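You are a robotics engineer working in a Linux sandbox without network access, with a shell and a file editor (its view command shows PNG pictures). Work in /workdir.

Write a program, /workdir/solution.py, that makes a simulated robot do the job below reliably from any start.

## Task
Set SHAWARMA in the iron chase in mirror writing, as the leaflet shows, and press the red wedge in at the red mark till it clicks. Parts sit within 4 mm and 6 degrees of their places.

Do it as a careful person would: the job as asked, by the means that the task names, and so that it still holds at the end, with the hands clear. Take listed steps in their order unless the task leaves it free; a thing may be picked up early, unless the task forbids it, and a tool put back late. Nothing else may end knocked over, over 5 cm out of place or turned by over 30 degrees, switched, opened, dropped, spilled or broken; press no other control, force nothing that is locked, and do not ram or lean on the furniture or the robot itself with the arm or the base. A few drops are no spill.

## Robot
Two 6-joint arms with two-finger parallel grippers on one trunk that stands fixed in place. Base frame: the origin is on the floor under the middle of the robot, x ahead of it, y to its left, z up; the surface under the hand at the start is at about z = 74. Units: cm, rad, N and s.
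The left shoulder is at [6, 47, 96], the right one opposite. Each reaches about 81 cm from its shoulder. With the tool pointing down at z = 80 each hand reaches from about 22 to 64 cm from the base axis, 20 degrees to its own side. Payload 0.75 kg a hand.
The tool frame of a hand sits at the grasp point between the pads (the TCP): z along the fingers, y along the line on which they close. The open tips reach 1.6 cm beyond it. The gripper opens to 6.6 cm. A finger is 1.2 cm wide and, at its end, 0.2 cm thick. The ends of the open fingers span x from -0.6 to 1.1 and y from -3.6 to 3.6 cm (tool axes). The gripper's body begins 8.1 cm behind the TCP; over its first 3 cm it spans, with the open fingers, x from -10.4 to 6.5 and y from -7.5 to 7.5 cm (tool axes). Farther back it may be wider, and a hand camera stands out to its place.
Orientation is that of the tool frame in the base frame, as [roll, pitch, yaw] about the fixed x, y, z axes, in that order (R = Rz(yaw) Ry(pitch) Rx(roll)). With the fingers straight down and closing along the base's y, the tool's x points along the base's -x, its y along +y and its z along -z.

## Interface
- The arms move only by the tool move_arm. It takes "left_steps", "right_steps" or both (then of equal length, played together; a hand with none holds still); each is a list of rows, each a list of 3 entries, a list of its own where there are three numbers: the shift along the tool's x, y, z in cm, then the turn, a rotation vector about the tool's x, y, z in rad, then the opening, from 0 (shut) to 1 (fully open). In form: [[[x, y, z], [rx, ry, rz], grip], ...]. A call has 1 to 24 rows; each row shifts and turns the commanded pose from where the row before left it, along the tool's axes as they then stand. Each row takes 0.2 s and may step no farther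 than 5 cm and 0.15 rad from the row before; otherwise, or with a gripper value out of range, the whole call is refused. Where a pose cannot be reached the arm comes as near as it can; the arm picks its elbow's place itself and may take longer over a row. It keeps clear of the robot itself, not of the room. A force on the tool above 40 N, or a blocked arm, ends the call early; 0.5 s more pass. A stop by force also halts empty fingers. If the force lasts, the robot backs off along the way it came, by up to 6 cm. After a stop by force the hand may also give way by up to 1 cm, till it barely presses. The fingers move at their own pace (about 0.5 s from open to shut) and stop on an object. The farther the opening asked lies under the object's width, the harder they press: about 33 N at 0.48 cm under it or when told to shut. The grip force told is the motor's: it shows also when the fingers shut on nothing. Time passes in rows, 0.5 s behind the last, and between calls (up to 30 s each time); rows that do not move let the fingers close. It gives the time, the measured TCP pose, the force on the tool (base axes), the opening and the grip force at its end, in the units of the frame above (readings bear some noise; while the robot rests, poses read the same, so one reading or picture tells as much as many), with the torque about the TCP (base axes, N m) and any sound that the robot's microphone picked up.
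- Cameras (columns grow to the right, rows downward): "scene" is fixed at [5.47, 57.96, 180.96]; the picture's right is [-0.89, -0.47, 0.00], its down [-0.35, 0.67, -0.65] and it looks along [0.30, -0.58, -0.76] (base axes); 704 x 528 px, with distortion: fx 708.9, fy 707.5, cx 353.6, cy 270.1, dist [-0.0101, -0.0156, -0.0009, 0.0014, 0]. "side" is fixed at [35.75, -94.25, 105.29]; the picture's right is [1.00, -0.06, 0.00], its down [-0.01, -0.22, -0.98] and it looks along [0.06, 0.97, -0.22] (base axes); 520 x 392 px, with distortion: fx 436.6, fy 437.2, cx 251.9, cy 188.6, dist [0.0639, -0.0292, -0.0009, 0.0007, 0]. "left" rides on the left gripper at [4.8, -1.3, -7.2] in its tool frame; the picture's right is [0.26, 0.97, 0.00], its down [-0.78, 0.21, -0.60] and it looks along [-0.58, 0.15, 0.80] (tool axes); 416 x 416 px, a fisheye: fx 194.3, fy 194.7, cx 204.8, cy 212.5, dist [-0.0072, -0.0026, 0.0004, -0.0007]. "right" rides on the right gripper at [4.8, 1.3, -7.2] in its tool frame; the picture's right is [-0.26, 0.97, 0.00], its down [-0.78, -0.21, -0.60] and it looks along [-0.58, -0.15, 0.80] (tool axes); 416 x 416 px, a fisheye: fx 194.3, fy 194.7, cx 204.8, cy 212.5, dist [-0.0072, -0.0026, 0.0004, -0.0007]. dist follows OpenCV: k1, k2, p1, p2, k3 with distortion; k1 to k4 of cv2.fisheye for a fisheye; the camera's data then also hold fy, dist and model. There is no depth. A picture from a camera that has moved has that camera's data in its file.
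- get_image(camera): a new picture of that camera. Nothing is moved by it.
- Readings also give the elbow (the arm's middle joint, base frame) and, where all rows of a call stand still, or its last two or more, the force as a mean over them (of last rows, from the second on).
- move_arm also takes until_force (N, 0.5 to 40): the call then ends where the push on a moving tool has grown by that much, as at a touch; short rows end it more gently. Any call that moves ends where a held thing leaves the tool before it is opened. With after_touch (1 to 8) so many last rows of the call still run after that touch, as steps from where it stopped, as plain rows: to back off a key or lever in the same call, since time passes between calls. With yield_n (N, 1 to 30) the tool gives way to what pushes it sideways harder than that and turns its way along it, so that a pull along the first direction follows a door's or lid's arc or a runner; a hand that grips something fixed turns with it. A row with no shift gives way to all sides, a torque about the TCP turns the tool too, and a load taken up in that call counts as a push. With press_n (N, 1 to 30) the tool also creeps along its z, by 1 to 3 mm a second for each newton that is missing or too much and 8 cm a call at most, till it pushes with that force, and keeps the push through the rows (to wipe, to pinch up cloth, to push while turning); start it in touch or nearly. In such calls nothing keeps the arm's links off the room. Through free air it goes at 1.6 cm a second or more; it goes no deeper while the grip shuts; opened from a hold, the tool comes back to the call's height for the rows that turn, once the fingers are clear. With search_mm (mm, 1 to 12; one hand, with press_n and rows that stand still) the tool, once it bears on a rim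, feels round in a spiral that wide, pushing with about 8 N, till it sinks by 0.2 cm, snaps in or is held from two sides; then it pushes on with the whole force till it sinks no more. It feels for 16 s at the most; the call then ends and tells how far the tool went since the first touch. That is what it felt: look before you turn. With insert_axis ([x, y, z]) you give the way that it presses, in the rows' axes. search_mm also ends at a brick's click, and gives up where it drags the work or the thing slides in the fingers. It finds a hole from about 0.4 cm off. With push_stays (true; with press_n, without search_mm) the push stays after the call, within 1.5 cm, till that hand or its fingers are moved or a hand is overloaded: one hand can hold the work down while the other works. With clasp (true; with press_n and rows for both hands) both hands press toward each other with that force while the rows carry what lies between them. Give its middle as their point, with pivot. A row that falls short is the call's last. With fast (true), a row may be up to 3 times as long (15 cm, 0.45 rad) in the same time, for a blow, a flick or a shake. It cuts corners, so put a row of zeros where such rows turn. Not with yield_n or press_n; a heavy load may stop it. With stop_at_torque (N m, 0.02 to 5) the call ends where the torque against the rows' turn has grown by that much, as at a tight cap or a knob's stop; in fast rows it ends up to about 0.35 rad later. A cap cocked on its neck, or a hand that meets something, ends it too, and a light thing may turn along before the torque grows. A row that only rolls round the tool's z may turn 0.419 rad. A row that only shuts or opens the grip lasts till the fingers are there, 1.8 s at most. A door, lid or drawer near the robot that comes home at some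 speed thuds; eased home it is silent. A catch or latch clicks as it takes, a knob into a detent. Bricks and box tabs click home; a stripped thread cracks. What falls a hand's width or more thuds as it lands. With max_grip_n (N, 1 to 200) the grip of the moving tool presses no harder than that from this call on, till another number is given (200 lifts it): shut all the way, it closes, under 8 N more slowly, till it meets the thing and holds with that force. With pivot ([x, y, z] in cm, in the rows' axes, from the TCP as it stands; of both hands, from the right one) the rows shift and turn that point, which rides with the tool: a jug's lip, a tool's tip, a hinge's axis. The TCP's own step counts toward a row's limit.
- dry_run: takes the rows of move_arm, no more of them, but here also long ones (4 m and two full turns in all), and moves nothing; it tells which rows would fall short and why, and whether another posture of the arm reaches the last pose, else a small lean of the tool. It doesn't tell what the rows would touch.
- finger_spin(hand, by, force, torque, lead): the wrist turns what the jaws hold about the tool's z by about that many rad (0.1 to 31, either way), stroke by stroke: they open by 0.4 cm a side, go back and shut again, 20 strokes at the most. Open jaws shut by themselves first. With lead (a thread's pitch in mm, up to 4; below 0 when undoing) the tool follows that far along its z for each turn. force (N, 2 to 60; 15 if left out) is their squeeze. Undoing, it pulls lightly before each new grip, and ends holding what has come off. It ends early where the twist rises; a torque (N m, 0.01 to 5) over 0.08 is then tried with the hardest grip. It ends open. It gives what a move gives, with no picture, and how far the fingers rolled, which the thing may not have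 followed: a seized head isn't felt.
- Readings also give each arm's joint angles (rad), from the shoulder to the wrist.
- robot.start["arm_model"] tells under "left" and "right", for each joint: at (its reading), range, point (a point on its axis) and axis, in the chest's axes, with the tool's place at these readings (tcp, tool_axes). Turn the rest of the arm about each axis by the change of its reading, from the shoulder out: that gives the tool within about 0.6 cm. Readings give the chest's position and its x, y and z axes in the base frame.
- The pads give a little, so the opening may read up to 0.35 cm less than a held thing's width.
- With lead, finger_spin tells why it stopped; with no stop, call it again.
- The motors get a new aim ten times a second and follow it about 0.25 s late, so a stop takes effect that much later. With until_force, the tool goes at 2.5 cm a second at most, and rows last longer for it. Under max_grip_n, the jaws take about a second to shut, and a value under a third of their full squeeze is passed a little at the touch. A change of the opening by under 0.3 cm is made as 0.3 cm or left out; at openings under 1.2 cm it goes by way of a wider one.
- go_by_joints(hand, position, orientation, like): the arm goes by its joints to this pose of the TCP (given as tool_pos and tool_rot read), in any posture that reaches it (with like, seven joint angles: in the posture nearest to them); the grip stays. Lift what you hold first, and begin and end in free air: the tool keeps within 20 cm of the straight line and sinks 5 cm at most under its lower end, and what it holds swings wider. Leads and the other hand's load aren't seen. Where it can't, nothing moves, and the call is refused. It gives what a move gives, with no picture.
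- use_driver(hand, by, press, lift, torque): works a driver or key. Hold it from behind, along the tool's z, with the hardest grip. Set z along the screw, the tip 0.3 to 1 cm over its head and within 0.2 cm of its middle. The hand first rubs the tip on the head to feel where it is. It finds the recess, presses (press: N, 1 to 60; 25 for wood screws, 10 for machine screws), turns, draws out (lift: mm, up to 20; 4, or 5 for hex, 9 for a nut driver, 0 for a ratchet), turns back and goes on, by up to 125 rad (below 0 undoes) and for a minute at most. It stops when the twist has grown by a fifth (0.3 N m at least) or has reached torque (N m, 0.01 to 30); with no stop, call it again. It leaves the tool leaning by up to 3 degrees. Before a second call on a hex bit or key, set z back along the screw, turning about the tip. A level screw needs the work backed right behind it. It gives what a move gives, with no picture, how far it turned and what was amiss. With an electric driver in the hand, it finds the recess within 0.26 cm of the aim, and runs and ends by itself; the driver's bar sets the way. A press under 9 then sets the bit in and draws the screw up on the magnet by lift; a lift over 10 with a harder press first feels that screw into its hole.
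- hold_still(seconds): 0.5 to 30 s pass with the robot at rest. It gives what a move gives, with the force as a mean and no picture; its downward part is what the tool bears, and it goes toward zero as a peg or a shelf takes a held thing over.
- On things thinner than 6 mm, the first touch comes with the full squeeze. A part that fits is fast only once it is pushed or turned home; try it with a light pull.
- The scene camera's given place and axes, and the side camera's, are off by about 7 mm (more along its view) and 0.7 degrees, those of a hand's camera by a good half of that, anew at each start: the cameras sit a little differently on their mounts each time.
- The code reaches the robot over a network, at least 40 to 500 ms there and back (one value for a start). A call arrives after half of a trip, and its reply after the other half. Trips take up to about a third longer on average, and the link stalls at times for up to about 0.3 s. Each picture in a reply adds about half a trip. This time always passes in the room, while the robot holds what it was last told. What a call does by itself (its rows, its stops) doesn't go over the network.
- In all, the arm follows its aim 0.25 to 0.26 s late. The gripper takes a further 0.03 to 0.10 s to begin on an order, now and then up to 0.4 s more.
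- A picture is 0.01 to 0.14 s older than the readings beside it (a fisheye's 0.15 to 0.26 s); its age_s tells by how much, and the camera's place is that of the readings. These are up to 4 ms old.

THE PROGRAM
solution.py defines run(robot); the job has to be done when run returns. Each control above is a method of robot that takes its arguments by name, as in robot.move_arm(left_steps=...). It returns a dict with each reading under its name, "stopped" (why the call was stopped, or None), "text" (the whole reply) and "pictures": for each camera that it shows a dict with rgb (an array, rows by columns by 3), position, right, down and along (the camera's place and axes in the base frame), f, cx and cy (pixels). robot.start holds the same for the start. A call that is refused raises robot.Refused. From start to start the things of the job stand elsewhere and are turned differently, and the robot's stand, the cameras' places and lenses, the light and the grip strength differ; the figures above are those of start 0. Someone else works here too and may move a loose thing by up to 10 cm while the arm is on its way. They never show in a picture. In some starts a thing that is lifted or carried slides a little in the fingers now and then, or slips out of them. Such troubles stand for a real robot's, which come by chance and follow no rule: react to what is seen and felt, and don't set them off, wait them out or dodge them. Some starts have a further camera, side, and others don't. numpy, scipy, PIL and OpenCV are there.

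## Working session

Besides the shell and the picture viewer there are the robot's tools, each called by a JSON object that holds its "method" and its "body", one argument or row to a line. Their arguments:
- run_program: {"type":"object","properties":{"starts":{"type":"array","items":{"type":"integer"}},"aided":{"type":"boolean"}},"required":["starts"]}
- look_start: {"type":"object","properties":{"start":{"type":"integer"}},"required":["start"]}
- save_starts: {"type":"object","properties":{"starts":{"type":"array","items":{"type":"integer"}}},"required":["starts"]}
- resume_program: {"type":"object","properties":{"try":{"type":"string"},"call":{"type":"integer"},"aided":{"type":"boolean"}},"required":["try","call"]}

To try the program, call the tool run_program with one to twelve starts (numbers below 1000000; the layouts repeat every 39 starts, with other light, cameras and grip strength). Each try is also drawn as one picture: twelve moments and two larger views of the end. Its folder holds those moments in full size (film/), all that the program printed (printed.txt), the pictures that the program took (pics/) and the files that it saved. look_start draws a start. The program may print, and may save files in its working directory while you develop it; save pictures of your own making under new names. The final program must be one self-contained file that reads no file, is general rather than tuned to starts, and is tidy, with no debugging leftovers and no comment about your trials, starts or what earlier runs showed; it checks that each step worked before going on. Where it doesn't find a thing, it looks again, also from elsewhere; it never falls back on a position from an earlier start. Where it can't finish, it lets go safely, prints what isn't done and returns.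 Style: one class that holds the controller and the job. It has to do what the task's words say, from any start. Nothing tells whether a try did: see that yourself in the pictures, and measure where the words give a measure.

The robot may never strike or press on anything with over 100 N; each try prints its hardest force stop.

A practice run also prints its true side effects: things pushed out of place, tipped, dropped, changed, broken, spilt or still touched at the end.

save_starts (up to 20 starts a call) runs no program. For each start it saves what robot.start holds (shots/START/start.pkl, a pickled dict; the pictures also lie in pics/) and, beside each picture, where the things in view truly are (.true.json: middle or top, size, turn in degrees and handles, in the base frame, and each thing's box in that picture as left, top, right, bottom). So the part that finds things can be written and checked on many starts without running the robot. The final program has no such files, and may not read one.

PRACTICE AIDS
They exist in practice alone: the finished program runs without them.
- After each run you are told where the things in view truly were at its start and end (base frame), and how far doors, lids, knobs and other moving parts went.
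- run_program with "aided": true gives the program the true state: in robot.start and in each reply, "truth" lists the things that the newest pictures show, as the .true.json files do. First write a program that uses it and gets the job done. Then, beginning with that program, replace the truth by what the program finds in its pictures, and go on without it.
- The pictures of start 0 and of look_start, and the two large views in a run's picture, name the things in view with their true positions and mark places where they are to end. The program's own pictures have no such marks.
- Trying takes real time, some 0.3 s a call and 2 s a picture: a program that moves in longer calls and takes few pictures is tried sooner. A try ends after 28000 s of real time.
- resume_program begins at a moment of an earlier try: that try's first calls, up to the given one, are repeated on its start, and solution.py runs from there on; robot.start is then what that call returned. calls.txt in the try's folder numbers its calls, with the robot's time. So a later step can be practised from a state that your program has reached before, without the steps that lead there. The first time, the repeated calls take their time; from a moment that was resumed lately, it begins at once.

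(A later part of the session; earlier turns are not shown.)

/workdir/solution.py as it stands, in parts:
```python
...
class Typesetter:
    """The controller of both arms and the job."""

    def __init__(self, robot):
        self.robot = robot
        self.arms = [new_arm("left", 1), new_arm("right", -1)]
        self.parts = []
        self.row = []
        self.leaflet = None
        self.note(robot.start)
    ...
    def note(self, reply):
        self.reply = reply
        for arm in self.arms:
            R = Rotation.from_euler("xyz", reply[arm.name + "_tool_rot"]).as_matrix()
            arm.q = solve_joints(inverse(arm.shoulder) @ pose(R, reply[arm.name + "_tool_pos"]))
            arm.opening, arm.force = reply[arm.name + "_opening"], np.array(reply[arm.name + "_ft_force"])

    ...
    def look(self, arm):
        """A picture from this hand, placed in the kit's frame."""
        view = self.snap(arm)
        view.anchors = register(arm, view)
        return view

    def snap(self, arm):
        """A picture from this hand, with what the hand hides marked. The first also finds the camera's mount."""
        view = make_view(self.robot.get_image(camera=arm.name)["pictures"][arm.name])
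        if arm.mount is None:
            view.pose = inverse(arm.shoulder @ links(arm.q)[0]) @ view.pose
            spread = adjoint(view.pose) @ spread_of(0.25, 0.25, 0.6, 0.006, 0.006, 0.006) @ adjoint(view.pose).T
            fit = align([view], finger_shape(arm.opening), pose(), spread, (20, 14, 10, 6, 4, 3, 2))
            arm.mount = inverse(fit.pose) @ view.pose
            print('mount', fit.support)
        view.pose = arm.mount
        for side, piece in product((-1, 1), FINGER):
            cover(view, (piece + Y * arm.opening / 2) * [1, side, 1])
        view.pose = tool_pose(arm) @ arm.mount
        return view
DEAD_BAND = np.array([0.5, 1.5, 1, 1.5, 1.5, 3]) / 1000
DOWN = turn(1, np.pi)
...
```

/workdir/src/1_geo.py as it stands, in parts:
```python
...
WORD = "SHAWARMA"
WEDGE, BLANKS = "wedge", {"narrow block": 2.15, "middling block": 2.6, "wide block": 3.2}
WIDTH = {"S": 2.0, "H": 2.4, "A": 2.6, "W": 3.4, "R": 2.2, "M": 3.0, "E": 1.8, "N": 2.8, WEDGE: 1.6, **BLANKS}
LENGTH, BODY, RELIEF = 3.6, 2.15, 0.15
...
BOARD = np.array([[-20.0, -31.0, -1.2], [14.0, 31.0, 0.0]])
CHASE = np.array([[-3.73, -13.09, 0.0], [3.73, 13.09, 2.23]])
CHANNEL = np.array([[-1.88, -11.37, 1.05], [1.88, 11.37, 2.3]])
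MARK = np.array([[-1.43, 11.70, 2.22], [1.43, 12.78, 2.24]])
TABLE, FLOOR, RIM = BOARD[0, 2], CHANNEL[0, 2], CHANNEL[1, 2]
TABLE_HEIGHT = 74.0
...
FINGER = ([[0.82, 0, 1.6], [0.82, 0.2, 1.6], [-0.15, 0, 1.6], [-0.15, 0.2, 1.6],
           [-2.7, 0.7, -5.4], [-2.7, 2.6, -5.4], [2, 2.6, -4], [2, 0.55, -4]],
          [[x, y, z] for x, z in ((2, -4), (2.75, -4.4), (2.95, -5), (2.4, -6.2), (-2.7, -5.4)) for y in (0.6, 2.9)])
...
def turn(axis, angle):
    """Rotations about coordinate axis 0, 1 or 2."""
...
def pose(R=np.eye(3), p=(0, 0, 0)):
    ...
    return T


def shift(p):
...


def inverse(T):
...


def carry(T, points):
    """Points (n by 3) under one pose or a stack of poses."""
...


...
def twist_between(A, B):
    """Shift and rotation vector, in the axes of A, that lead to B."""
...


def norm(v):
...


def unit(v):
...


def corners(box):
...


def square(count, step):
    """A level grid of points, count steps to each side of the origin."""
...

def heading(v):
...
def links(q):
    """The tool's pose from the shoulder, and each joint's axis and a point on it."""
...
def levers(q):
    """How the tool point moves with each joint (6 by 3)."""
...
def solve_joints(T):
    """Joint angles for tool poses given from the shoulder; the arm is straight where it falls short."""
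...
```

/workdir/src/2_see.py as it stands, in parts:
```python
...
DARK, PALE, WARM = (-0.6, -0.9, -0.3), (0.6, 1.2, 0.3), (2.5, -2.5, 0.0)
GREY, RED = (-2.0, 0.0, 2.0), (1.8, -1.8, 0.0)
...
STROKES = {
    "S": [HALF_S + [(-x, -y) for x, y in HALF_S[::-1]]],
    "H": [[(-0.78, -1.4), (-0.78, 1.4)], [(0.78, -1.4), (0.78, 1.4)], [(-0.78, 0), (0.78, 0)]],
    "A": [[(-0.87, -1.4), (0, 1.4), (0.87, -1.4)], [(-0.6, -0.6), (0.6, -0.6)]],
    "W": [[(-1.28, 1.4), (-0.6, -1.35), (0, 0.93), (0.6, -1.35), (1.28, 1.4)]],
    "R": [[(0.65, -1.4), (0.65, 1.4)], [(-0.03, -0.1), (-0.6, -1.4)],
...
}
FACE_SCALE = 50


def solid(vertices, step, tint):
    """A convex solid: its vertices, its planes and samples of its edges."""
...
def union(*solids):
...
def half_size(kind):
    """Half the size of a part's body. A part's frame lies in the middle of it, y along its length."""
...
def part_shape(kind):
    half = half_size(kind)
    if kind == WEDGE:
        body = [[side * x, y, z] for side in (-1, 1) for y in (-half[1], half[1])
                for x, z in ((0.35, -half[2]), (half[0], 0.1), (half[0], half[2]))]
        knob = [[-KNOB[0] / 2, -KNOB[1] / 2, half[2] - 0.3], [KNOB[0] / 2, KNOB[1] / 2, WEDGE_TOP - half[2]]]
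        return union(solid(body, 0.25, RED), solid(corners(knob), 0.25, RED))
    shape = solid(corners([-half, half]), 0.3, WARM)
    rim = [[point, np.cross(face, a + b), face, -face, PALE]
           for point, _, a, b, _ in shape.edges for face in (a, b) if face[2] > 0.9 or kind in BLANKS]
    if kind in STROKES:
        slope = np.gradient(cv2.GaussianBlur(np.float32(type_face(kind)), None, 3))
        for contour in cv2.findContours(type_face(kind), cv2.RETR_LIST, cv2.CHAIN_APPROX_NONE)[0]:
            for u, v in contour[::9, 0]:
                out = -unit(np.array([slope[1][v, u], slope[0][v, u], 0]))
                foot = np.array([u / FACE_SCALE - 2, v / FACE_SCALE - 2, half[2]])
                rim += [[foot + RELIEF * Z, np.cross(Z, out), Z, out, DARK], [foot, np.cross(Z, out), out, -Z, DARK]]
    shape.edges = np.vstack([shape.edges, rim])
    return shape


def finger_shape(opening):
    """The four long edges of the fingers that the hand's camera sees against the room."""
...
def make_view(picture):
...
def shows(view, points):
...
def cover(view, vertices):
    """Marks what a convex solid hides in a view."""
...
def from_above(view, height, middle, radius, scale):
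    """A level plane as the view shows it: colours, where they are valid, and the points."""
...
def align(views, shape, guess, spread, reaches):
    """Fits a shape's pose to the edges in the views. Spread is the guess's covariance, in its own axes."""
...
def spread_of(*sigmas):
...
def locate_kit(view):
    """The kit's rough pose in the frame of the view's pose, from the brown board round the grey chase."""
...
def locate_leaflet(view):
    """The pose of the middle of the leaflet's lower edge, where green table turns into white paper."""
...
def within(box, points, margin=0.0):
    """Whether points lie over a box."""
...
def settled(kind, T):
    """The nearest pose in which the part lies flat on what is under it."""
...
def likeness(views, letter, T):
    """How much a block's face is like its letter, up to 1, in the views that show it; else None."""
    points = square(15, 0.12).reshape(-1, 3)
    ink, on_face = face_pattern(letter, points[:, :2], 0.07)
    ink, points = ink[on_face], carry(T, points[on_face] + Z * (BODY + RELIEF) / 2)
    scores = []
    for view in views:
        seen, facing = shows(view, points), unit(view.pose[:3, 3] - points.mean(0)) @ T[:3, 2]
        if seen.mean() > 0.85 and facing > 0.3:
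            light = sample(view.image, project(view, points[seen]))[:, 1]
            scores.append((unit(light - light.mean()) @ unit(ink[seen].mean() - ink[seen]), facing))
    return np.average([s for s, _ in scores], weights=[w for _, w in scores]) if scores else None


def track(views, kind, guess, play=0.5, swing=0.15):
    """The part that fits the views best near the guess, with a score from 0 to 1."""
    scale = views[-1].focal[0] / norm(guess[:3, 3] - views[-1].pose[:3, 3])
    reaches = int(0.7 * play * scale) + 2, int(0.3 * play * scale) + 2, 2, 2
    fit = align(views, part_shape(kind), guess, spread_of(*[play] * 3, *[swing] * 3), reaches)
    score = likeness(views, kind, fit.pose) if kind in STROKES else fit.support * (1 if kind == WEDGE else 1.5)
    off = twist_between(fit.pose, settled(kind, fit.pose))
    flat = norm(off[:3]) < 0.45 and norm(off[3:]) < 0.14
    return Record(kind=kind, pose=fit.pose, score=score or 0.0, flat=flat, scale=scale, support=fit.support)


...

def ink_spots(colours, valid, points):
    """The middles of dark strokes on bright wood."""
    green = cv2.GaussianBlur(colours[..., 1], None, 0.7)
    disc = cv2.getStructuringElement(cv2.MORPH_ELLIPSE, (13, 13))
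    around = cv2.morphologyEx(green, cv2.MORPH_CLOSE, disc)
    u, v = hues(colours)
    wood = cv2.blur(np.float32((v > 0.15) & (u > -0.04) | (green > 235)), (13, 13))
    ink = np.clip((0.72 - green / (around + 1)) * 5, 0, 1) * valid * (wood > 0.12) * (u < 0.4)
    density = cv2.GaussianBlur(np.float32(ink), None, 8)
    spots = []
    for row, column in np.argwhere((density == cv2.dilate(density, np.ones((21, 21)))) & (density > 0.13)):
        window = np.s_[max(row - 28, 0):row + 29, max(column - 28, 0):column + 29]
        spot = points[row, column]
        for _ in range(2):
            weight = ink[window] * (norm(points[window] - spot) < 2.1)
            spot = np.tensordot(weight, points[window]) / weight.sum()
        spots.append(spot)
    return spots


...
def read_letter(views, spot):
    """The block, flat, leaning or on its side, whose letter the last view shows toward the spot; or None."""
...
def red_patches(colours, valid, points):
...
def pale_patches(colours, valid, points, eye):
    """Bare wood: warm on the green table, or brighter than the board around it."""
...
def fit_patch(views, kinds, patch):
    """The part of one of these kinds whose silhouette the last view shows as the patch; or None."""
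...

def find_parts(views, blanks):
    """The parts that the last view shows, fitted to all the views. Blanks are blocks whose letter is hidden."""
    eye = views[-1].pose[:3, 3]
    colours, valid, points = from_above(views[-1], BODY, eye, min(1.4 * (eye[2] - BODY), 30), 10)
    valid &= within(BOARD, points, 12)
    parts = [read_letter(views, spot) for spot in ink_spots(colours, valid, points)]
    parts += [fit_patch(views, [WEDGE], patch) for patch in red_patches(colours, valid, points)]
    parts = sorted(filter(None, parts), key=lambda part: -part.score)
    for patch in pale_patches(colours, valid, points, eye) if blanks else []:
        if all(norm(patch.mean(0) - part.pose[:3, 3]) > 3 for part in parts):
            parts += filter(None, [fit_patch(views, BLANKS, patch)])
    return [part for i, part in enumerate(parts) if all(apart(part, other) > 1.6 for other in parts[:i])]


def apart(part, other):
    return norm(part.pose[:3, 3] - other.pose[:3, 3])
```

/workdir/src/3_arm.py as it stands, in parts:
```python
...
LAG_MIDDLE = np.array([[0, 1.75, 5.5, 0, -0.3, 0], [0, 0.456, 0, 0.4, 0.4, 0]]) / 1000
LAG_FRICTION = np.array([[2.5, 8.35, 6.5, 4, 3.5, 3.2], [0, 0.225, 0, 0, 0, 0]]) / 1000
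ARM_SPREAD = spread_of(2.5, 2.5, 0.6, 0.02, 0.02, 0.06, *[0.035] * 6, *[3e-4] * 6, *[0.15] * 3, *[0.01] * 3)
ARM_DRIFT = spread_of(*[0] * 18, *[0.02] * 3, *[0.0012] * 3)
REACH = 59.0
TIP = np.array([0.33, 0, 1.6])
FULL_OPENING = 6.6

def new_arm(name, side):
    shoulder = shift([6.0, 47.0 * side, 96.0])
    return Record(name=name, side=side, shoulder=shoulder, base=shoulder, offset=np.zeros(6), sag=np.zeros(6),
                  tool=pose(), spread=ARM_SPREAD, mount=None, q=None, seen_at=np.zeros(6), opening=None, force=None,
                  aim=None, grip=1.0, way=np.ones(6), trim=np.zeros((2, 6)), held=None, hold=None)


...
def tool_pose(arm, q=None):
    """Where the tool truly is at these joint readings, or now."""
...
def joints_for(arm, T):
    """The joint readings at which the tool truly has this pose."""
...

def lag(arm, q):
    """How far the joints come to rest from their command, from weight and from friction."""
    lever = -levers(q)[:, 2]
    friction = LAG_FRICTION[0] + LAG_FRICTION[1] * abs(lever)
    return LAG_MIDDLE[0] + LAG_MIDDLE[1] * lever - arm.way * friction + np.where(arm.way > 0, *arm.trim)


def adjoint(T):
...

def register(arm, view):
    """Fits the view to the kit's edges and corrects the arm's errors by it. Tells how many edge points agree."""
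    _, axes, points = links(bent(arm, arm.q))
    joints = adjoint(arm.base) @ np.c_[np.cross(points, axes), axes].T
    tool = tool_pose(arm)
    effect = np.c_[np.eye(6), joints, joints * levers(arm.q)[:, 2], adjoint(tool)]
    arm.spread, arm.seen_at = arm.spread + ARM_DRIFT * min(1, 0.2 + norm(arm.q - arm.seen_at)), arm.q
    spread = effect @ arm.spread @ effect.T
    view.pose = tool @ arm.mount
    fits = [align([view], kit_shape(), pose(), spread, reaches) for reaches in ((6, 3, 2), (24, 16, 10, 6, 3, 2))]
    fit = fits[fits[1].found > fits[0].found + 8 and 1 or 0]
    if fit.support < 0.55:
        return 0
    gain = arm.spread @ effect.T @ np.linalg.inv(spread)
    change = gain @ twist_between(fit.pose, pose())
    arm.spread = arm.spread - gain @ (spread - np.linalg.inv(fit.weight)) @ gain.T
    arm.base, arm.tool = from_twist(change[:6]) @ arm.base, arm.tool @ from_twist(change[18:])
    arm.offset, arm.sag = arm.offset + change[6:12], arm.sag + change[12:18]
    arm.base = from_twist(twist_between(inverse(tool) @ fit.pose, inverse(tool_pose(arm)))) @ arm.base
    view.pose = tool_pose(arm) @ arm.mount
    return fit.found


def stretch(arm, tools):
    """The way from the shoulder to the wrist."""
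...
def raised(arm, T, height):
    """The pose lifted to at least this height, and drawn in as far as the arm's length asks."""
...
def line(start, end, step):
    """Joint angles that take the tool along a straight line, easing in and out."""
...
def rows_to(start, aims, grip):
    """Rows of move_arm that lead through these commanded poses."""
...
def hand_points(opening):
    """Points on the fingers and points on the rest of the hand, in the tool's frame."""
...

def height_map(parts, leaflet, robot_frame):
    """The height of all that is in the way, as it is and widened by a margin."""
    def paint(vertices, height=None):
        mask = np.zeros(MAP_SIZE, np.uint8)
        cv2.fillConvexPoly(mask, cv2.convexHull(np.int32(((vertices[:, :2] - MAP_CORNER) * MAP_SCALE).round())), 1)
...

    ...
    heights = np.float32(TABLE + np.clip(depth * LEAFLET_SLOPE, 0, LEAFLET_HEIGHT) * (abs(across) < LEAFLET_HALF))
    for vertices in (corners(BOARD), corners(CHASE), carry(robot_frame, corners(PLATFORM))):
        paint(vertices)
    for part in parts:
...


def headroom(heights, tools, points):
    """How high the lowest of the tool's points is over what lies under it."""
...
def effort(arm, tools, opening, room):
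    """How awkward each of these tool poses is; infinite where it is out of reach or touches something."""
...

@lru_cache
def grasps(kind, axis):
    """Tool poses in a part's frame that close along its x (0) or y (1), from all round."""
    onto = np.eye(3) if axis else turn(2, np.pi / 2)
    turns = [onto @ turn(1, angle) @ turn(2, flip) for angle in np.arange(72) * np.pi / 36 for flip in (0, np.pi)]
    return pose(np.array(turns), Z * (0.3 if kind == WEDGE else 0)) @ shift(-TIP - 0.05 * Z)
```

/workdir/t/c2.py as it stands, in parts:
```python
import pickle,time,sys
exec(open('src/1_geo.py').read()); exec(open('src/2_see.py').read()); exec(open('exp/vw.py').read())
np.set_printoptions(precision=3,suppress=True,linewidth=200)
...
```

View /workdir/v/s.png

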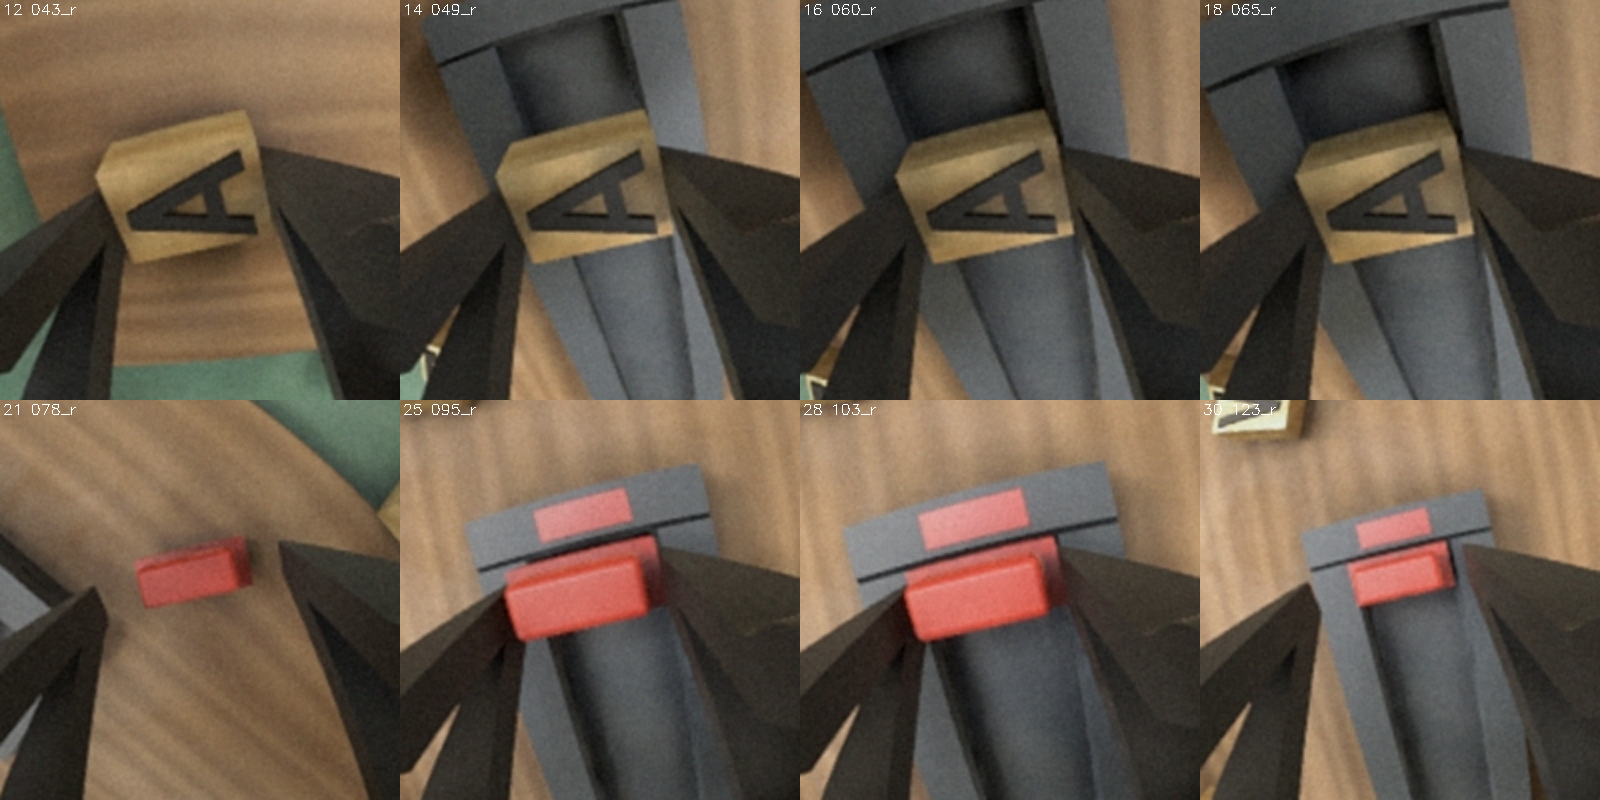

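```bash
cd /workdir; python - <<'E'
g=open('src/1_geo.py').read()
g=g.replace('[[-1.88, -11.37, 1.05], [1.88, 11.37, 2.3]]','[[-1.88, -11.37, 1.2], [1.88, 11.37, 2.3]]')
open('src/1_geo.py','w').write(g)
s=open('src/2_see.py').read()
s=s.replace('''@lru_cache
def kit_shape():
    return union(solid(corners(BOARD), 1.0, WARM), solid(corners(CHASE), 0.45, GREY), solid(corners(MARK), 0.5, RED))
''','''def chase_shape(T=pose()):
    return union(solid(carry(T, corners(CHASE)), 0.45, GREY), solid(carry(T, corners(MARK)), 0.5, RED))


def kit_shape(chase):
    return union(solid(corners(BOARD), 1.0, WARM), chase_shape(chase))
''')
s=s.replace('''    rim = [[point, np.cross(face, a + b), face, -face, PALE]
           for point, _, a, b, _ in shape.edges for face in (a, b) if face[2] > 0.9 or kind in BLANKS]
''','''    rim = [[point, np.cross(face, a + b), face, -face, PALE] for point, _, a, b, _ in shape.edges for face in (a, b)]
''')
s=s.replace('seen.mean() > 0.85 and','seen.mean() > 0.7 and')
i=s.index('def track('); j=s.index('def ink_spots')
s=s[:i]+'''def track(views, kind, guess, spread=spread_of(0.5, 0.5, 0.5, 0.15, 0.15, 0.15)):
    """The part as it fits the views best near the guess. A score over SURE confirms it."""
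    scale = views[-1].focal[0] / norm(guess[:3, 3] - views[-1].pose[:3, 3])
    play = scale * np.sqrt(spread[:3, :3].max())
    fit = align(views, part_shape(kind), guess, spread, (int(0.7 * play) + 2, int(0.3 * play) + 2, 2, 2))
    reading = likeness(views, kind, fit.pose) if kind in STROKES else None
    score = fit.support * (1.1 if kind == WEDGE else 1.5) if reading is None else reading
    off = twist_between(fit.pose, settled(kind, fit.pose))
    return Record(kind=kind, pose=fit.pose, score=score, read=reading is not None, scale=scale, examined=False,
                  flat=norm(off[:3]) < 0.45 and norm(off[3:]) < 0.14)


def merit(part):
    return part.score + 0.03 * part.flat - (part.kind in BLANKS)


def best_of(parts):
    return max((p for p in parts if p.score > SURE and p.read == (p.kind in STROKES)), key=merit, default=None)


'''+s[j:]
s=s.replace('FACE_SCALE = 50\n','FACE_SCALE = 50\nSURE = 0.8\n')
i=s.index('def find_parts('); j=s.index('def apart')
s=s[:i]+'''def find_parts(views, blanks, near=None):
    """The parts that the last view shows, fitted to all the views. Blanks are blocks whose letter is hidden."""
    eye = views[-1].pose[:3, 3]
    middle, radius = eye, min(1.4 * (eye[2] - BODY), 32)
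    if near is not None:
        middle, radius = eye + (near - eye) * (BODY - eye[2]) / (near - eye)[2], 7
    colours, valid, points = from_above(views[-1], BODY, middle, radius, 10)
    valid &= within(BOARD, points, 14)
    parts = [read_letter(views, spot) for spot in ink_spots(colours, valid, points)]
    parts += [fit_patch(views, [WEDGE], patch) for patch in red_patches(colours, valid, points)]
    parts = sorted(filter(None, parts), key=merit, reverse=True)
    for patch in pale_patches(colours, valid, points, eye) if blanks else []:
        if all(norm(patch.mean(0) - part.pose[:3, 3]) > 3 for part in parts):
            parts += filter(None, [fit_patch(views, BLANKS, patch)])
    return [part for i, part in enumerate(parts) if all(apart(part, other) > 1.6 for other in parts[:i])]


'''+s[j:]
open('src/2_see.py','w').write(s)

a=open('src/3_arm.py').read()
a=a.replace('''def lag(arm, q):
    """How far the joints come to rest from their command, from weight and from friction."""
    lever = -levers(q)[:, 2]
    friction = LAG_FRICTION[0] + LAG_FRICTION[1] * abs(lever)
    return LAG_MIDDLE[0] + LAG_MIDDLE[1] * lever - arm.way * friction + np.where(arm.way > 0, *arm.trim)
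''','''def command(arm, q, way):
    """The pose to command so that the joints, moving this way or at rest, come to q despite weight and friction."""
    lever = -levers(q)[:, 2]
    friction = LAG_FRICTION[0] + LAG_FRICTION[1] * abs(lever)
    trim = (arm.trim[0] * (1 + way) + arm.trim[1] * (1 - way)) / 2
    return arm.shoulder @ links(q - LAG_MIDDLE[0] - LAG_MIDDLE[1] * lever + way * friction - trim)[0]
''')
a=a.replace('def register(arm, view):','def register(arm, view, kit):').replace('''    fits = [align([view], kit_shape(), pose(), spread, reaches) for reaches in ((6, 3, 2), (24, 16, 10, 6, 3, 2))]
    fit = fits[fits[1].found > fits[0].found + 8 and 1 or 0]
    if fit.support < 0.55:
''','''    fit = align([view], kit, pose(), spread, (6, 3, 2))
    if fit.support < 0.85:
        wider = align([view], kit, pose(), spread, (24, 16, 10, 6, 3, 2))
        fit = wider if wider.found > fit.found + 8 else fit
    if fit.support < 0.45:
''').replace('aim=None, grip=1.0, way=np.ones(6), trim','aim=None, grip=1.0, parked=False, trim').replace('REACH = 59.0','DEAD_BAND = np.array([0.6, 1.5, 1.5, 2, 2, 4]) / 1000\nREACH = 59.0\nDOWN = turn(1, np.pi)')
a=a.replace('def paint(vertices, height=None):','def paint(vertices):').replace('def height_map(parts, leaflet, robot_frame):','def height_map(parts, chase, leaflet, robot_frame):').replace('corners(CHASE), carry(robot','carry(chase, corners(CHASE)), carry(robot')
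i=a.index('@lru_cache\ndef grasps')
a=a[:i]+'''@lru_cache
def grasps(kind):
    """Tool poses in a part's frame, by depth (deep, shallow), closing axis (x, y), angle round it, and side."""
    turns = np.array([[[turn(2, onto) @ turn(1, angle) @ turn(2, side) for side in (0, np.pi)]
                       for angle in np.arange(72) * np.pi / 36] for onto in (np.pi / 2, 0)])
    return np.array([pose(turns, Z * (0.25 if kind == WEDGE else 0)) @ shift(-TIP - back * Z) for back in (0.05, 0.45)])


def grasp_efforts(arms, kind, poses, room, depth=0):
    """The effort of each grasp on a part, by arm, pose of the part, closing axis, angle and side."""
    tools = np.array(poses)[:, None, None, None] @ grasps(kind)[depth]
    return np.array([np.stack([effort(arm, tools[:, axis], 2 * half_size(kind)[axis] + PLAY, room) + 0.5 * (axis == 0)
                               for axis in (0, 1)], 1) for arm in arms])


def leaning(yaws):
    """Turns of a tool that points down or leans any way."""
    leans = [turn(2, way) @ turn(1, tilt) @ turn(2, -way)
             for tilt in np.arange(1, 9) * 0.1 for way in np.arange(16) * np.pi / 8]
    return np.array([lean @ turn(2, yaw) @ DOWN for lean in [np.eye(3)] + leans for yaw in yaws])
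'''
a=a.replace('FULL_OPENING = 6.6','FULL_OPENING, PLAY = 6.6, 1.1')
open('src/3_arm.py','w').write(a)
E
cat > src/4_job.py <<'E'


CRUISE = 8.5
GAP = 0.4
UPRIGHT = turn(2, -np.pi / 2)
COMPLIANCE = 0.01 / np.array([100, 157, 200, 40, 40, 20])


class Typesetter:
    """The controller of both arms and the job."""

    def __init__(self, robot):
        self.robot = robot
        self.arms = [new_arm("left", 1), new_arm("right", -1)]
        self.parts, self.row = [], []
        self.chase, self.leaflet = pose(), None
        self.kit = kit_shape(self.chase)
        self.lost_at = np.zeros(3)
        self.note(robot.start)

    # Moving

    def note(self, reply):
        self.reply = reply
        for arm in self.arms:
            R = Rotation.from_euler("xyz", reply[arm.name + "_tool_rot"]).as_matrix()
            arm.q = solve_joints(inverse(arm.shoulder) @ pose(R, reply[arm.name + "_tool_pos"]))
            arm.opening, arm.force = reply[arm.name + "_opening"], np.array(reply[arm.name + "_ft_force"])

    def jump(self, arm, aim):
        """Commands a pose in the robot's frame outright, so that the command is known."""
        self.note(self.robot.go_by_joints(hand=arm.name, position=aim[:3, 3].tolist(),
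                                          orientation=Rotation.from_matrix(aim[:3, :3]).as_euler("xyz").tolist()))
        arm.aim = aim

    def send(self, arm, aims):
        """Plays commanded poses; raises InterruptedError where the robot stops on the way."""
        rows = rows_to(arm.aim, aims, arm.grip)
        arm.aim = aims[-1]
        for first in range(0, len(rows), 24):
            self.note(self.robot.move_arm(**{arm.name + "_steps": rows[first:first + 24]}))
            if self.reply["stopped"]:
                arm.aim = arm.shoulder @ links(arm.q)[0]
                raise InterruptedError(self.reply["stopped"])

    def follow(self, arm, path, free=True):
        """Leads the joints along a path and leaves them at rest. A move through free air teaches their friction."""
        aims, last, way, run = [], arm.q, np.zeros(6), np.zeros(6)
        for q in path:
            step = np.where(abs(q - last) > DEAD_BAND, q - last, 0)
            run = np.where(step * way < 0, 0, run) + abs(step)
            way, last = np.where(step, np.sign(step), way), last + step
            aims.append(command(arm, q, way))
        self.send(arm, aims + [aims[-1], command(arm, path[-1], 0)])
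        if free:
            arm.trim += 0.4 * np.array([way > 0, way < 0]) * (run > 0.01) * np.clip(arm.q - path[-1], -0.01, 0.01)

    def glide(self, arm, T, step=1.5, free=True):
        """Moves the tool straight to a pose. Tells how far from it the tool ends."""
        self.follow(arm, line(arm.q, joints_for(arm, T), step), free)
        return tool_pose(arm)[:3, 3] - T[:3, 3]

    def travel(self, arm, T):
        """Takes the tool up, across as low as is safe, and down to a pose, with the other arm out of the way."""
        for other in self.arms:
            if other is not arm and not other.parked:
                self.park(other)
        room, body = self.room(arm), hand_points(arm.opening)[1]
        for height in CRUISE + 3 * np.arange(6):
            stations = [arm.q] + [joints_for(arm, U) for U in (raised(arm, tool_pose(arm), height), raised(arm, T, height), T)]
            up, across, down = (line(a, b, step) if norm(a - b) > 0.01 else [b]
                                for a, b, step in zip(stations, stations[1:], (2.5, 4.0, 2.5)))
            if headroom(room[2], np.array([tool_pose(arm, q) for q in across]), body).min() > 2:
                break
        arm.parked = False
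        self.follow(arm, up + across + down)

    def park(self, arm):
        self.travel(arm, robot_frame(arm) @ parking(arm))
        arm.parked = True

    def set_opening(self, arm, opening, wait=True):
        arm.grip = float(np.clip(opening / FULL_OPENING, 0, 1))
        if wait:
            self.send(arm, [arm.aim] * 3)

    def room(self, arm, without=None):
        others = [part for part in self.parts + self.row if part is not without]
        return height_map(others, self.chase, self.leaflet, robot_frame(arm))

    # Looking

    def snap(self, arm):
        """A picture from this hand, with the fingers masked. The first one also finds the camera's mount."""
        view = make_view(self.robot.get_image(camera=arm.name)["pictures"][arm.name])
        if arm.mount is None:
            view.pose = inverse(arm.shoulder @ links(arm.q)[0]) @ view.pose
            spread = adjoint(view.pose) @ spread_of(0.25, 0.25, 0.6, 0.006, 0.006, 0.006) @ adjoint(view.pose).T
            fit = align([view], finger_shape(arm.opening), pose(), spread, (20, 14, 10, 6, 4, 3, 2))
            if fit.support < 0.8:
                return None
            arm.mount = inverse(fit.pose) @ view.pose
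        view.pose = arm.mount
        for side, piece in product((-1, 1), FINGER):
            cover(view, (piece + Y * arm.opening / 2) * [1, side, 1])
        view.pose = tool_pose(arm) @ arm.mount
        return view

    def look(self, arm):
        """A picture from this hand, placed in the kit's frame."""
        view = self.snap(arm)
        clear = view.clear.copy()
        if arm.held:
            cover(view, carry(tool_pose(arm) @ arm.hold, part_shape(arm.held.kind).vertices))
        register(arm, view, self.kit)
        view.clear = clear
        return view

    def meet_kit(self, arm):
        """Finds the kit from high above and ties the arm's frame to it."""
        for x, y, tilt in ((40, 6, 0.25), (34, 0, 0.1), (44, 20, 0.35), (36, 30, 0.2)):
            self.jump(arm, pose(turn(1, -tilt) @ DOWN, [x, y * arm.side, 102]))
            self.send(arm, [command(arm, arm.q, 0)] * 2)
            arm.base, arm.spread, arm.parked = arm.shoulder, ARM_SPREAD, False
            view = self.snap(arm)
            if view:
                arm.base = inverse(locate_kit(view)[0]) @ arm.base
                if register(arm, view, self.kit) > 130:
                    return view
        raise RuntimeError("the board with the chase is not found")

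    def view_from(self, target, toward=Z, distance=17, yaws=np.arange(12) * np.pi / 6, arms=None):
        """Looks at a point from as near to this direction as an arm gets with ease."""
        turns, options = leaning(yaws), []
        for arm, angle in product(arms or self.arms, (0.15, 0.6) if toward[2] < 0.9 else (0.15,)):
            back = -turns @ unit(np.array([-np.tan(angle), -arm.mount[1, 3] * angle / 4, 1]))
            tools = pose(turns, target + distance * back - turns @ arm.mount[:3, 3])
            cost = effort(arm, tools, FULL_OPENING, self.room(arm)) + 25 * norm(back - toward) ** 2 + 2 * arm.parked
            cost[tools[:, 2, 3] < 6.5] = np.inf
            options.append((cost.min(), arm, tools[cost.argmin()]))
        cost, arm, tool = min(options, key=lambda option: option[0])
        if cost == np.inf:
            return None
        self.set_opening(arm, FULL_OPENING, wait=False)
        self.travel(arm, tool)
        return self.look(arm)

    def survey(self):
        """Finds the kit, the leaflet and the loose parts."""
        for arm in self.arms:
            self.jump(arm, shift(4 * Z) @ parking(arm))
            arm.parked = True
        best, self.leaflet = 0.3, shift([BOARD[1, 0] + 3, 0, TABLE])
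        for arm in self.arms:
            views = [self.meet_kit(arm)]
            for x, y in ((-11, 9), (7, 9), (7, 27), (-11, 27)):
                leaflet, score = locate_leaflet(views[-1])
                if score > best:
                    self.leaflet, best = leaflet, score
                views += filter(None, [self.view_from(np.array([x, y * arm.side, 0]), Z, 26, [0], [arm])])
            for view in views[1:]:
                self.notice(view)
            if arm is self.arms[0]:
                self.park(arm)

    def is_loose(self, part):
        """Whether a find can be a loose part, rather than a set letter or a drawing on the leaflet."""
        middle = part.pose[:3, 3]
        return ((inverse(self.leaflet) @ part.pose)[0, 3] < 0.5 and TABLE < middle[2] < 6
                and all(apart(part, other) > 1.6 for other in self.row))

    def keep(self, part):
        """Enters a part among the loose ones in place of whatever was known there."""
        if part.flat:
            part.pose = settled(part.kind, part.pose)
        self.parts = [other for other in self.parts if apart(part, other) > 1.8] + [part]

    def forget(self, part):
        self.parts = [other for other in self.parts if other is not part]
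        self.lost_at = part.pose[:3, 3]

    def notice(self, view, blanks=False):
        """Brings the list of loose parts up to date with a view."""
        found = [part for part in find_parts([view], blanks) if self.is_loose(part)]
        for part in self.parts:
            again = track([view], part.kind, part.pose)
            whole = shows(view, carry(part.pose, 1.2 * part_shape(part.kind).vertices)).all()
            plain = whole and again.scale > min(0.8 * part.scale, 9)
            twins = [other for other in found if apart(part, other) < 2.2]
            found = [other for other in found if apart(part, other) >= 2.2]
            if twins and (plain or part.kind in BLANKS) and (merit(twins[0]) > merit(again) + 0.02 or again.score < 0.6):
                self.forget(part)
                found += twins
            elif plain and again.score < 0.5:
                self.forget(part)
            elif plain and again.score > SURE and again.scale > part.scale and not part.examined:
                found.append(again)
        for part in found:
            self.keep(part)

    def examine(self, part):
        """Looks at a part from its sides. A block that stays blank has its letter on the side seen least."""
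        middle = part.pose[:3, 3]
        sides = [sign * axis for axis in part.pose[:3, [2, 0]].T if abs(axis[2]) < 0.72 for sign in (1, -1)]
        views = list(filter(None, (self.view_from(middle, unit(unit(side * [1, 1, 0]) + 1.1 * Z)) for side in sides)))
        self.forget(part)
        found = best_of(other for i in range(len(views)) for other in find_parts(views[i:] + views[:i], True, middle)
                        if apart(part, other) < 2.5 and self.is_loose(other))
        if found and found.kind in BLANKS:
            eyes = unit(np.array([view.pose[:3, 3] for view in views]) - middle)
            turned = found.pose @ pose(turn(1, np.arange(4) * np.pi / 2))
            found.pose = max((T for T in turned if (eyes @ T[:3, 2]).max() < 0.42), key=lambda T: T[2, 2], default=found.pose)
            found.flat = False
        if found:
            found.examined = True
            self.keep(found)

    def find(self, kind):
        """A loose part of this kind, or a blank block that may be it. Looks round as long as there is none."""
        places = [np.array([x, y, 0.0]) for x in (-16, -1, 14) for y in (-34, -17, 0, 17, 34)] + [self.lost_at * [1, 1, 0]]
        places.sort(key=lambda place: norm(place - self.lost_at))
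        sights = [(place, yaws) for yaws in ([0], [-1.5, 1.5]) for place in places]
        for _ in range(60):
            fitting = sorted((part for part in self.parts if part.kind == kind),
                             key=lambda part: norm(part.pose[:3, 3] - self.seat(kind)[:3, 3]) + 20 * (not part.flat))
            blanks = sorted((part for part in self.parts if part.kind in BLANKS and kind != WEDGE),
                            key=lambda part: part.examined)
            part = next(iter(fitting + blanks), None)
            if part and (part.examined or fitting and part.flat and part.pose[2, 2] > 0.9):
                return part
            if part:
                self.examine(part)
            elif sights:
                place, yaws = sights.pop(0)
                view = self.view_from(place, Z, 23, yaws)
                if view:
                    self.notice(view, blanks=kind != WEDGE)
        raise RuntimeError(f"no loose {kind} is found")

    def follow_chase(self, view):
        """Keeps up with a chase that has shifted on the board, and with the letters in it."""
        fit = align([view], chase_shape(), self.chase, spread_of(0.1, 0.05, 1e-3, 1e-4, 1e-4, 0.005), (6, 3, 2))
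        if fit.found > 30 and fit.support > 0.5:
            for part in self.row:
                part.pose = fit.pose @ inverse(self.chase) @ part.pose
            self.chase, self.kit = fit.pose, kit_shape(fit.pose)

    def seat(self, kind):
        """The pose of the next part in the chase."""
        middle = CHANNEL[0, 1] + sum(WIDTH[part.kind] for part in self.row) + WIDTH[kind] / 2
        if self.row:
            beside = (inverse(self.chase) @ self.row[-1].pose)[1, 3] + (WIDTH[self.row[-1].kind] + WIDTH[kind]) / 2
            middle = max(middle, beside)
        if kind == WEDGE:
            middle = (middle + CHANNEL[1, 1] - WIDTH[kind] / 2) / 2
        return self.chase @ pose(UPRIGHT, [0, middle, FLOOR + BODY / 2])

    # Planning

    def rests(self, part, room):
        """Poses in which the part can be put down on free board, where the arms work with ease."""
        places = square(15, 2.0).reshape(-1, 3)
        places = places[within(BOARD, places, -3)]
        space = sum(headroom(room[2], shift(places), turn(2, np.arange(12) * np.pi / 6) @ X * radius) > -0.1
                    for radius in (0, 1.2, 2.2, 3.5, 5))
        places, space = places[space >= 3], space[space >= 3]
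        homes = carry(robot_frame(self.arms[0]), [[x, y, TABLE_HEIGHT] for x, y in
                                                  ((30, 0), (34, -6), (34, 6), (33, -18), (33, 18), (43, -24), (43, 24))])
        places = places[np.unique([np.argsort(norm(places - home) - 4 * space)[:2] for home in homes])]
        lying = settled(part.kind, part.pose)[:3, :3]
        ways = [np.eye(3)] + [lying] * int(lying[2, 2] < 0.5) + [turn(1, np.pi / 2)] * int(lying[2, 2] < -0.5)
        return np.array([shift(place) @ pose(turn(2, yaw) @ way, -Z * (part_shape(part.kind).vertices @ way[2]).min())
                         for place in places for way in ways for yaw in np.arange(12) * np.pi / 6])

    def plan(self, part, kind):
        """The first step of the easiest way to the seat: arm, grasp, and the tool's pose at a rest if one is needed."""
        room = self.room(self.arms[0], without=part)
        seats = self.seat(kind) @ pose(turn(2, np.array([0, np.pi] if kind in ("S", "H", WEDGE) else [0])), 0.8 * Z)
        picking = np.array([grasp_efforts(self.arms, part.kind, [part.pose], room, depth) + 3 * depth for depth in (0, 1)])
        seating = grasp_efforts(self.arms, part.kind, seats, room)
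        seating[:, :, 0] = np.inf
        onward = seating + (np.inf if part.kind in BLANKS else 0)
        if (picking + onward).min() > 7:
            rests = self.rests(part, room)
            leaving = grasp_efforts(self.arms, part.kind, rests, room)
            tippings = np.arange(-4, 5) * (part.kind != WEDGE)
            arrivals = np.array([np.roll(leaving, -steps, 3) + 0.6 * abs(steps) for steps in tippings])
            remaining = seating.min(1, keepdims=True)
            for _ in range(3):
                resting = arrivals.min(0) + 6 + (leaving + remaining).min((0, 2, 3, 4), keepdims=True)
                remaining = np.minimum(remaining, resting.min(1, keepdims=True))
            onward = np.concatenate([onward, resting], 1)
        total = picking + onward + 0.5 * np.reshape([arm.parked for arm in self.arms], (2, 1, 1, 1, 1))
        if total.min() == np.inf:
            raise RuntimeError(f"no grasp reaches the {part.kind}")
        depth, hand, goal, axis, angle, side = np.unravel_index(total.argmin(), total.shape)
        step = Record(arm=self.arms[hand], grasp=grasps(part.kind)[depth, axis, angle, side], axis=axis,
                      spin=pose(turn(2, np.pi * goal)), rest=None, cost=total.min())
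        if goal >= len(seats):
            angle += tippings[arrivals[:, hand, goal - len(seats), axis, angle, side].argmin()]
            step.rest = rests[goal - len(seats)] @ grasps(part.kind)[depth, axis, angle % 72, side]
        return step

    # Handling

    def pick(self, part, step):
        """Takes the part after two last looks at it. Tells whether it is held."""
        arm, span, views = step.arm, 2 * half_size(part.kind)[step.axis], []
        across = (part.pose @ step.grasp)[:3, 1]
        up = unit(Z - across * across[2])
        above = up * ((part_shape(part.kind).vertices @ part.pose[:3, :3].T @ up).max() + 1.0)
        self.set_opening(arm, FULL_OPENING, wait=False)
        self.travel(arm, raised(arm, shift(above + 3.5 * Z) @ part.pose @ step.grasp, 0))
        for offset in (above, 0 * Z):
            views.append(self.look(arm))
            seen = track(views[-1:], part.kind, part.pose, spread_of(*[0.4] * 3, *[0.04 if part.examined else 0.15] * 3))
            if seen.score < (SURE if seen.read else 0.55):
                self.forget(part)
                self.notice(views[-1])
                return False
            part.pose = settled(part.kind, seen.pose) if part.flat else seen.pose
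            self.set_opening(arm, span + PLAY, wait=False)
            miss = self.glide(arm, shift(offset) @ part.pose @ step.grasp, free=offset.any())
        if norm(miss) > 0.2:
            miss = self.glide(arm, part.pose @ step.grasp, free=False)
        if norm(miss) < 0.45:
            self.set_opening(arm, 0)
        self.forget(part)
        if not -0.5 < arm.opening - span < 0.25:
            self.set_opening(arm, span + PLAY)
            return False
        arm.held, arm.hold = part, inverse(step.grasp)
        return True

    def check_hold(self, arm):
        """Looks how the part sits in the fingers; raises InterruptedError where it is gone."""
        view = self.look(arm)
        across = abs(arm.hold[1, :3]) > 0.7
        spread = spread_of(*np.where(across, 0.01, 0.4), *np.where(across, 0.1, 0.002))
        seen = track([view], arm.held.kind, tool_pose(arm) @ arm.hold, spread)
        if seen.score < 0.55 or arm.opening < 1:
            raise InterruptedError(f"the {arm.held.kind} has slipped")
        arm.hold = inverse(tool_pose(arm)) @ seen.pose
        return view

    def let_go(self, arm):
        """Opens the hand, draws it up and gives the part as it is then seen."""
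        part, left_at = arm.held, tool_pose(arm) @ arm.hold
        arm.held, self.lost_at = None, left_at[:3, 3]
        self.set_opening(arm, arm.opening + PLAY)
        self.glide(arm, raised(arm, shift(3 * Z) @ tool_pose(arm), CRUISE))
        self.set_opening(arm, FULL_OPENING)
        return track([self.look(arm)], part.kind, settled(part.kind, left_at))

    def put_down(self, arm, tool):
        """Sets the held part on the board with the tool in about this pose."""
        self.travel(arm, raised(arm, shift(3 * Z) @ tool, 0))
        self.check_hold(arm)
        lowest = carry(tool @ arm.hold, part_shape(arm.held.kind).vertices)[:, 2].min()
        self.glide(arm, shift(-lowest * Z) @ tool, 1.0, free=False)
        part = self.let_go(arm)
        if part.score > SURE:
            self.keep(part)

    def insert(self, arm, spin):
        """Lowers the held part into the channel and slides it up to the row. Tells whether it is seen seated."""
        kind = arm.held.kind
        gap = 0 if kind == WEDGE else GAP

        def tool_at(x, y, z):
            return shift(self.chase[:3, :3] @ [x, y, z]) @ self.seat(kind) @ spin @ inverse(arm.hold)

        self.travel(arm, raised(arm, tool_at(0, gap, BODY + 0.9), 0))
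        for aside in (0, 0, 0.1, -0.1, 0.2, -0.2):
            self.follow_chase(self.check_hold(arm))
            fingers = carry(tool_at(0, 0, 0), hand_points(arm.opening)[0])
            lift = max(0.1, RIM + 0.1 - fingers[:, 2].min())
            over, inside = tool_at(aside, gap, RIM - FLOOR + 0.35), tool_at(aside, gap, lift)
            self.glide(arm, over, 1.0, free=False)
            self.centre(arm, over)
            self.glide(arm, shift(inside[:3, 3] - over[:3, 3]) @ tool_pose(arm), 0.5, free=False)
            if tool_pose(arm)[2, 3] - tool_at(0, 0, 0)[2, 3] < RIM - FLOOR - 0.3:
                break
            self.glide(arm, shift(0.8 * Z) @ tool_pose(arm), free=False)
        else:
            raise InterruptedError(f"the {kind} does not enter the channel")
        self.glide(arm, tool_at(0, -0.6 * gap, lift), 0.3, free=False)
        part = self.let_go(arm)
        off = twist_between(self.seat(kind) @ spin, part.pose)
        seated = part.score > SURE and norm(off[:2]) < 0.3 and part.flat and abs(off[5]) < 0.08
        if seated:
            self.row.append(part)
        return seated

    def centre(self, arm, T):
        """Brings the tool over the channel's middle with the waist, the joint that moves most finely."""
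        for _ in range(3):
            miss = (tool_pose(arm)[:3, 3] - T[:3, 3]) @ self.chase[:3, 0]
            if abs(miss) < 0.03:
                return
            rate = (arm.base[:3, :3] @ levers(arm.q)[0]) @ self.chase[:3, 0]
            self.follow(arm, [arm.q - np.eye(6)[0] * np.clip(miss / rate, -0.006, 0.006)] * 2, free=False)

    def recover(self, arm):
        """After a stop: draws the hand up, learns its command anew, and puts down what it still holds."""
        self.lost_at = tool_pose(arm)[:3, 3]
        if arm.held and arm.opening < 1:
            arm.held = None
        self.glide(arm, raised(arm, shift(2 * Z) @ tool_pose(arm), CRUISE), free=False)
        self.jump(arm, arm.aim)
        if arm.held:
            arm.held.pose = tool_pose(arm) @ arm.hold
            room = self.room(arm)
            tools = self.rests(arm.held, room) @ inverse(arm.hold)
            self.put_down(arm, tools[effort(arm, tools, arm.opening + PLAY, room).argmin()])

    def set_part(self, kind):
        """Brings one part to its seat, by way of rests where a single grasp does not do."""
        for _ in range(16):
            try:
                part = self.find(kind)
                step = self.plan(part, kind)
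                if not self.pick(part, step):
                    continue
                if step.rest is not None:
                    self.put_down(step.arm, step.rest)
                elif self.insert(step.arm, step.spin):
                    return
            except InterruptedError as trouble:
                print(f"While setting the {kind}: {trouble}")
                for arm in self.arms:
                    if not arm.parked:
                        self.recover(arm)
        raise RuntimeError(f"the {kind} could not be set")

    def press_wedge(self):
        pass

    def work(self):
        self.survey()
        for kind in [*WORD, WEDGE]:
            self.set_part(kind)
        self.press_wedge()


def robot_frame(arm):
    return arm.base @ inverse(arm.shoulder)


def parking(arm):
    return pose(DOWN, [31, 50 * arm.side, 98])


def run(robot):
    Typesetter(robot).work()
E
cat > src/9_dev.py <<'E'


# ---- development hooks ----
import pickle, time, traceback, os
np.set_printoptions(precision=2, suppress=True, linewidth=220)
LOG = open(os.environ.get('DEVLOG', 'log.txt'), 'w'); TAPE = []; MOVES = []; NP = [0]
def log(*a): print(f'[{len(TAPE)}|{NP[0]-1}]', *a, file=LOG, flush=True)
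def desc(p): return f"{p.kind}@{p.pose[:3,3]} yaw{np.degrees(heading(p.pose[:3,0])):.0f} t{np.degrees(np.arccos(min(1,p.pose[2,2]))):.0f} s{p.score:.2f}{'' if p.flat else ' NF'}{' X' if p.examined else ''}"
class Tape:
    def __init__(s, robot): s.r = robot; s.start = {k: v for k, v in robot.start.items() if k != 'pictures'}; s.Refused = robot.Refused
    def __getattr__(s, n):
        def f(**k):
            try: r = getattr(s.r, n)(**k)
            except s.Refused as e:
                TAPE.append((n, str(e))); log('REFUSED', n, e); raise
            TAPE.append((n, r)); NP[0] += n == 'get_image'
            extra = [l for l in r['text'].split('\n') if not l.startswith(('time', 'left_', 'right_', 'chest', 'left joints', 'right joints', 'stops so far'))]
            if extra and n != 'get_image': log('TEXT', extra)
            return r
        return f
def wrap(name, after=None, before=None):
    f = getattr(Typesetter, name)
    def g(s, *a, **k):
        c = before(s, *a, **k) if before else None
        r = f(s, *a, **k)
        if after: after(s, r, c, *a, **k)
        return r
    setattr(Typesetter, name, g)
_register, _track = register, track
def register(arm, view, kit):
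    T = tool_pose(arm); n = _register(arm, view, kit); d = tool_pose(arm)[:3, 3] - T[:3, 3]
    if n == 0 or norm(d) > .12: log('  reg', arm.name, n, d)
    return n
LAST = [None]
def track(*a, **k):
    LAST[0] = _track(*a, **k); return LAST[0]
wrap('survey', lambda s, r, c: log('SURVEY leaflet', s.leaflet[:2, 3], round(heading(s.leaflet[:3, 0]), 2), 'kit', [inverse(robot_frame(a))[:3, 3] for a in s.arms], *['\n     ' + desc(p) for p in s.parts]))
wrap('follow', lambda s, r, c, arm, path, free=True: MOVES.append(dict(h=arm.name, q0=c[0], trim=c[1], path=np.array(path), q=arm.q, free=free, held=bool(arm.held), j=s.reply[arm.name + '_joint angles'], f=arm.force)), lambda s, arm, *a, **k: (arm.q, arm.trim.copy()))
wrap('plan', lambda s, r, c, part, kind: log('PLAN', kind, desc(part), r.arm.name, 'axis', r.axis, 'tilt %.0f' % np.degrees(np.arccos(min(1, -(part.pose @ r.grasp)[2, 2]))), 'reach %.1f' % norm(stretch(r.arm, part.pose @ r.grasp)), 'rest' if r.rest is not None else '', '' if r.rest is None else r.rest[:3, 3], '%.1fs' % (time.process_time() - c)), lambda *a: time.process_time())
wrap('pick', lambda s, r, c, part, st: log(' pick', r, desc(LAST[0]), 'moved', part.pose[:3, 3] - c, 'miss', tool_pose(st.arm)[:3, 3] - (part.pose @ st.grasp)[:3, 3], st.arm.opening), lambda s, part, st: part.pose[:3, 3].copy())
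wrap('check_hold', lambda s, r, c, arm: log('  hold', twist_between(c, arm.hold), '%.2f' % LAST[0].score, 'at', (inverse(s.chase) @ tool_pose(arm) @ arm.hold)[:3, 3], arm.force), lambda s, arm: arm.hold)
wrap('centre', lambda s, r, c, arm, T: log('  centre', c, '->', tool_pose(arm)[:3, 3] - T[:3, 3], T[:3, :3] @ twist_between(T, tool_pose(arm))[3:] * 57.3, 'reach %.1f' % norm(stretch(arm, T))), lambda s, arm, T: tool_pose(arm)[:3, 3] - T[:3, 3])
wrap('let_go', lambda s, r, c, arm: log('  letgo at', c[0], c[1], '->', desc(r), 'seat', s.seat(r.kind)[:3, 3], 'chase', s.chase[:2, 3]), lambda s, arm: ((tool_pose(arm) @ arm.hold)[:3, 3], arm.force))
wrap('insert', lambda s, r, c, *a: log(' insert', r))
wrap('examine', lambda s, r, c, part: log('EXAMINE', desc(part), '->', [desc(p) for p in s.parts if apart(p, part) < 3]))
def _n(s, r, c, *a, **k):
    gone = [desc(p) for p in c if all(apart(p, o) > 1 or p.kind != o.kind for o in s.parts)]; new = [desc(p) for p in s.parts if all(apart(p, o) > 1 or p.kind != o.kind for o in c)]
    if NP[0] > 10 or gone: log(' notice gone', gone, 'new', new)
wrap('notice', _n, lambda s, *a, **k: list(s.parts))
def run(robot):
    t = Tape(robot); t0 = time.time()
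    try: Typesetter(t).work()
    except Exception: log(traceback.format_exc()); print(traceback.format_exc()[-300:])
    log('END cpu %.0f real %.0f' % (time.process_time(), time.time() - t0))
    for n, r in TAPE:
        if n == 'get_image':
            for p in r['pictures'].values(): p['rgb'] = None
    pickle.dump((t.start, TAPE, MOVES), open('tape.pkl', 'wb'))
E
cat > build.sh <<'E'
#!/bin/bash
cd /workdir; cat src/1_geo.py src/2_see.py src/3_arm.py src/4_job.py > final.py
if [ "$1" = final ]; then cp final.py solution.py; else cat final.py src/9_dev.py $1 > solution.py; fi
python -c "import ast;ast.parse(open('/workdir/solution.py').read())"; wc -l final.py
E
chmod +x build.sh; ./build.sh; df -h /workdir | tail -1
```

```text
1188 final.py
/dev/vda        252G  2.6G   79G   4% /
```

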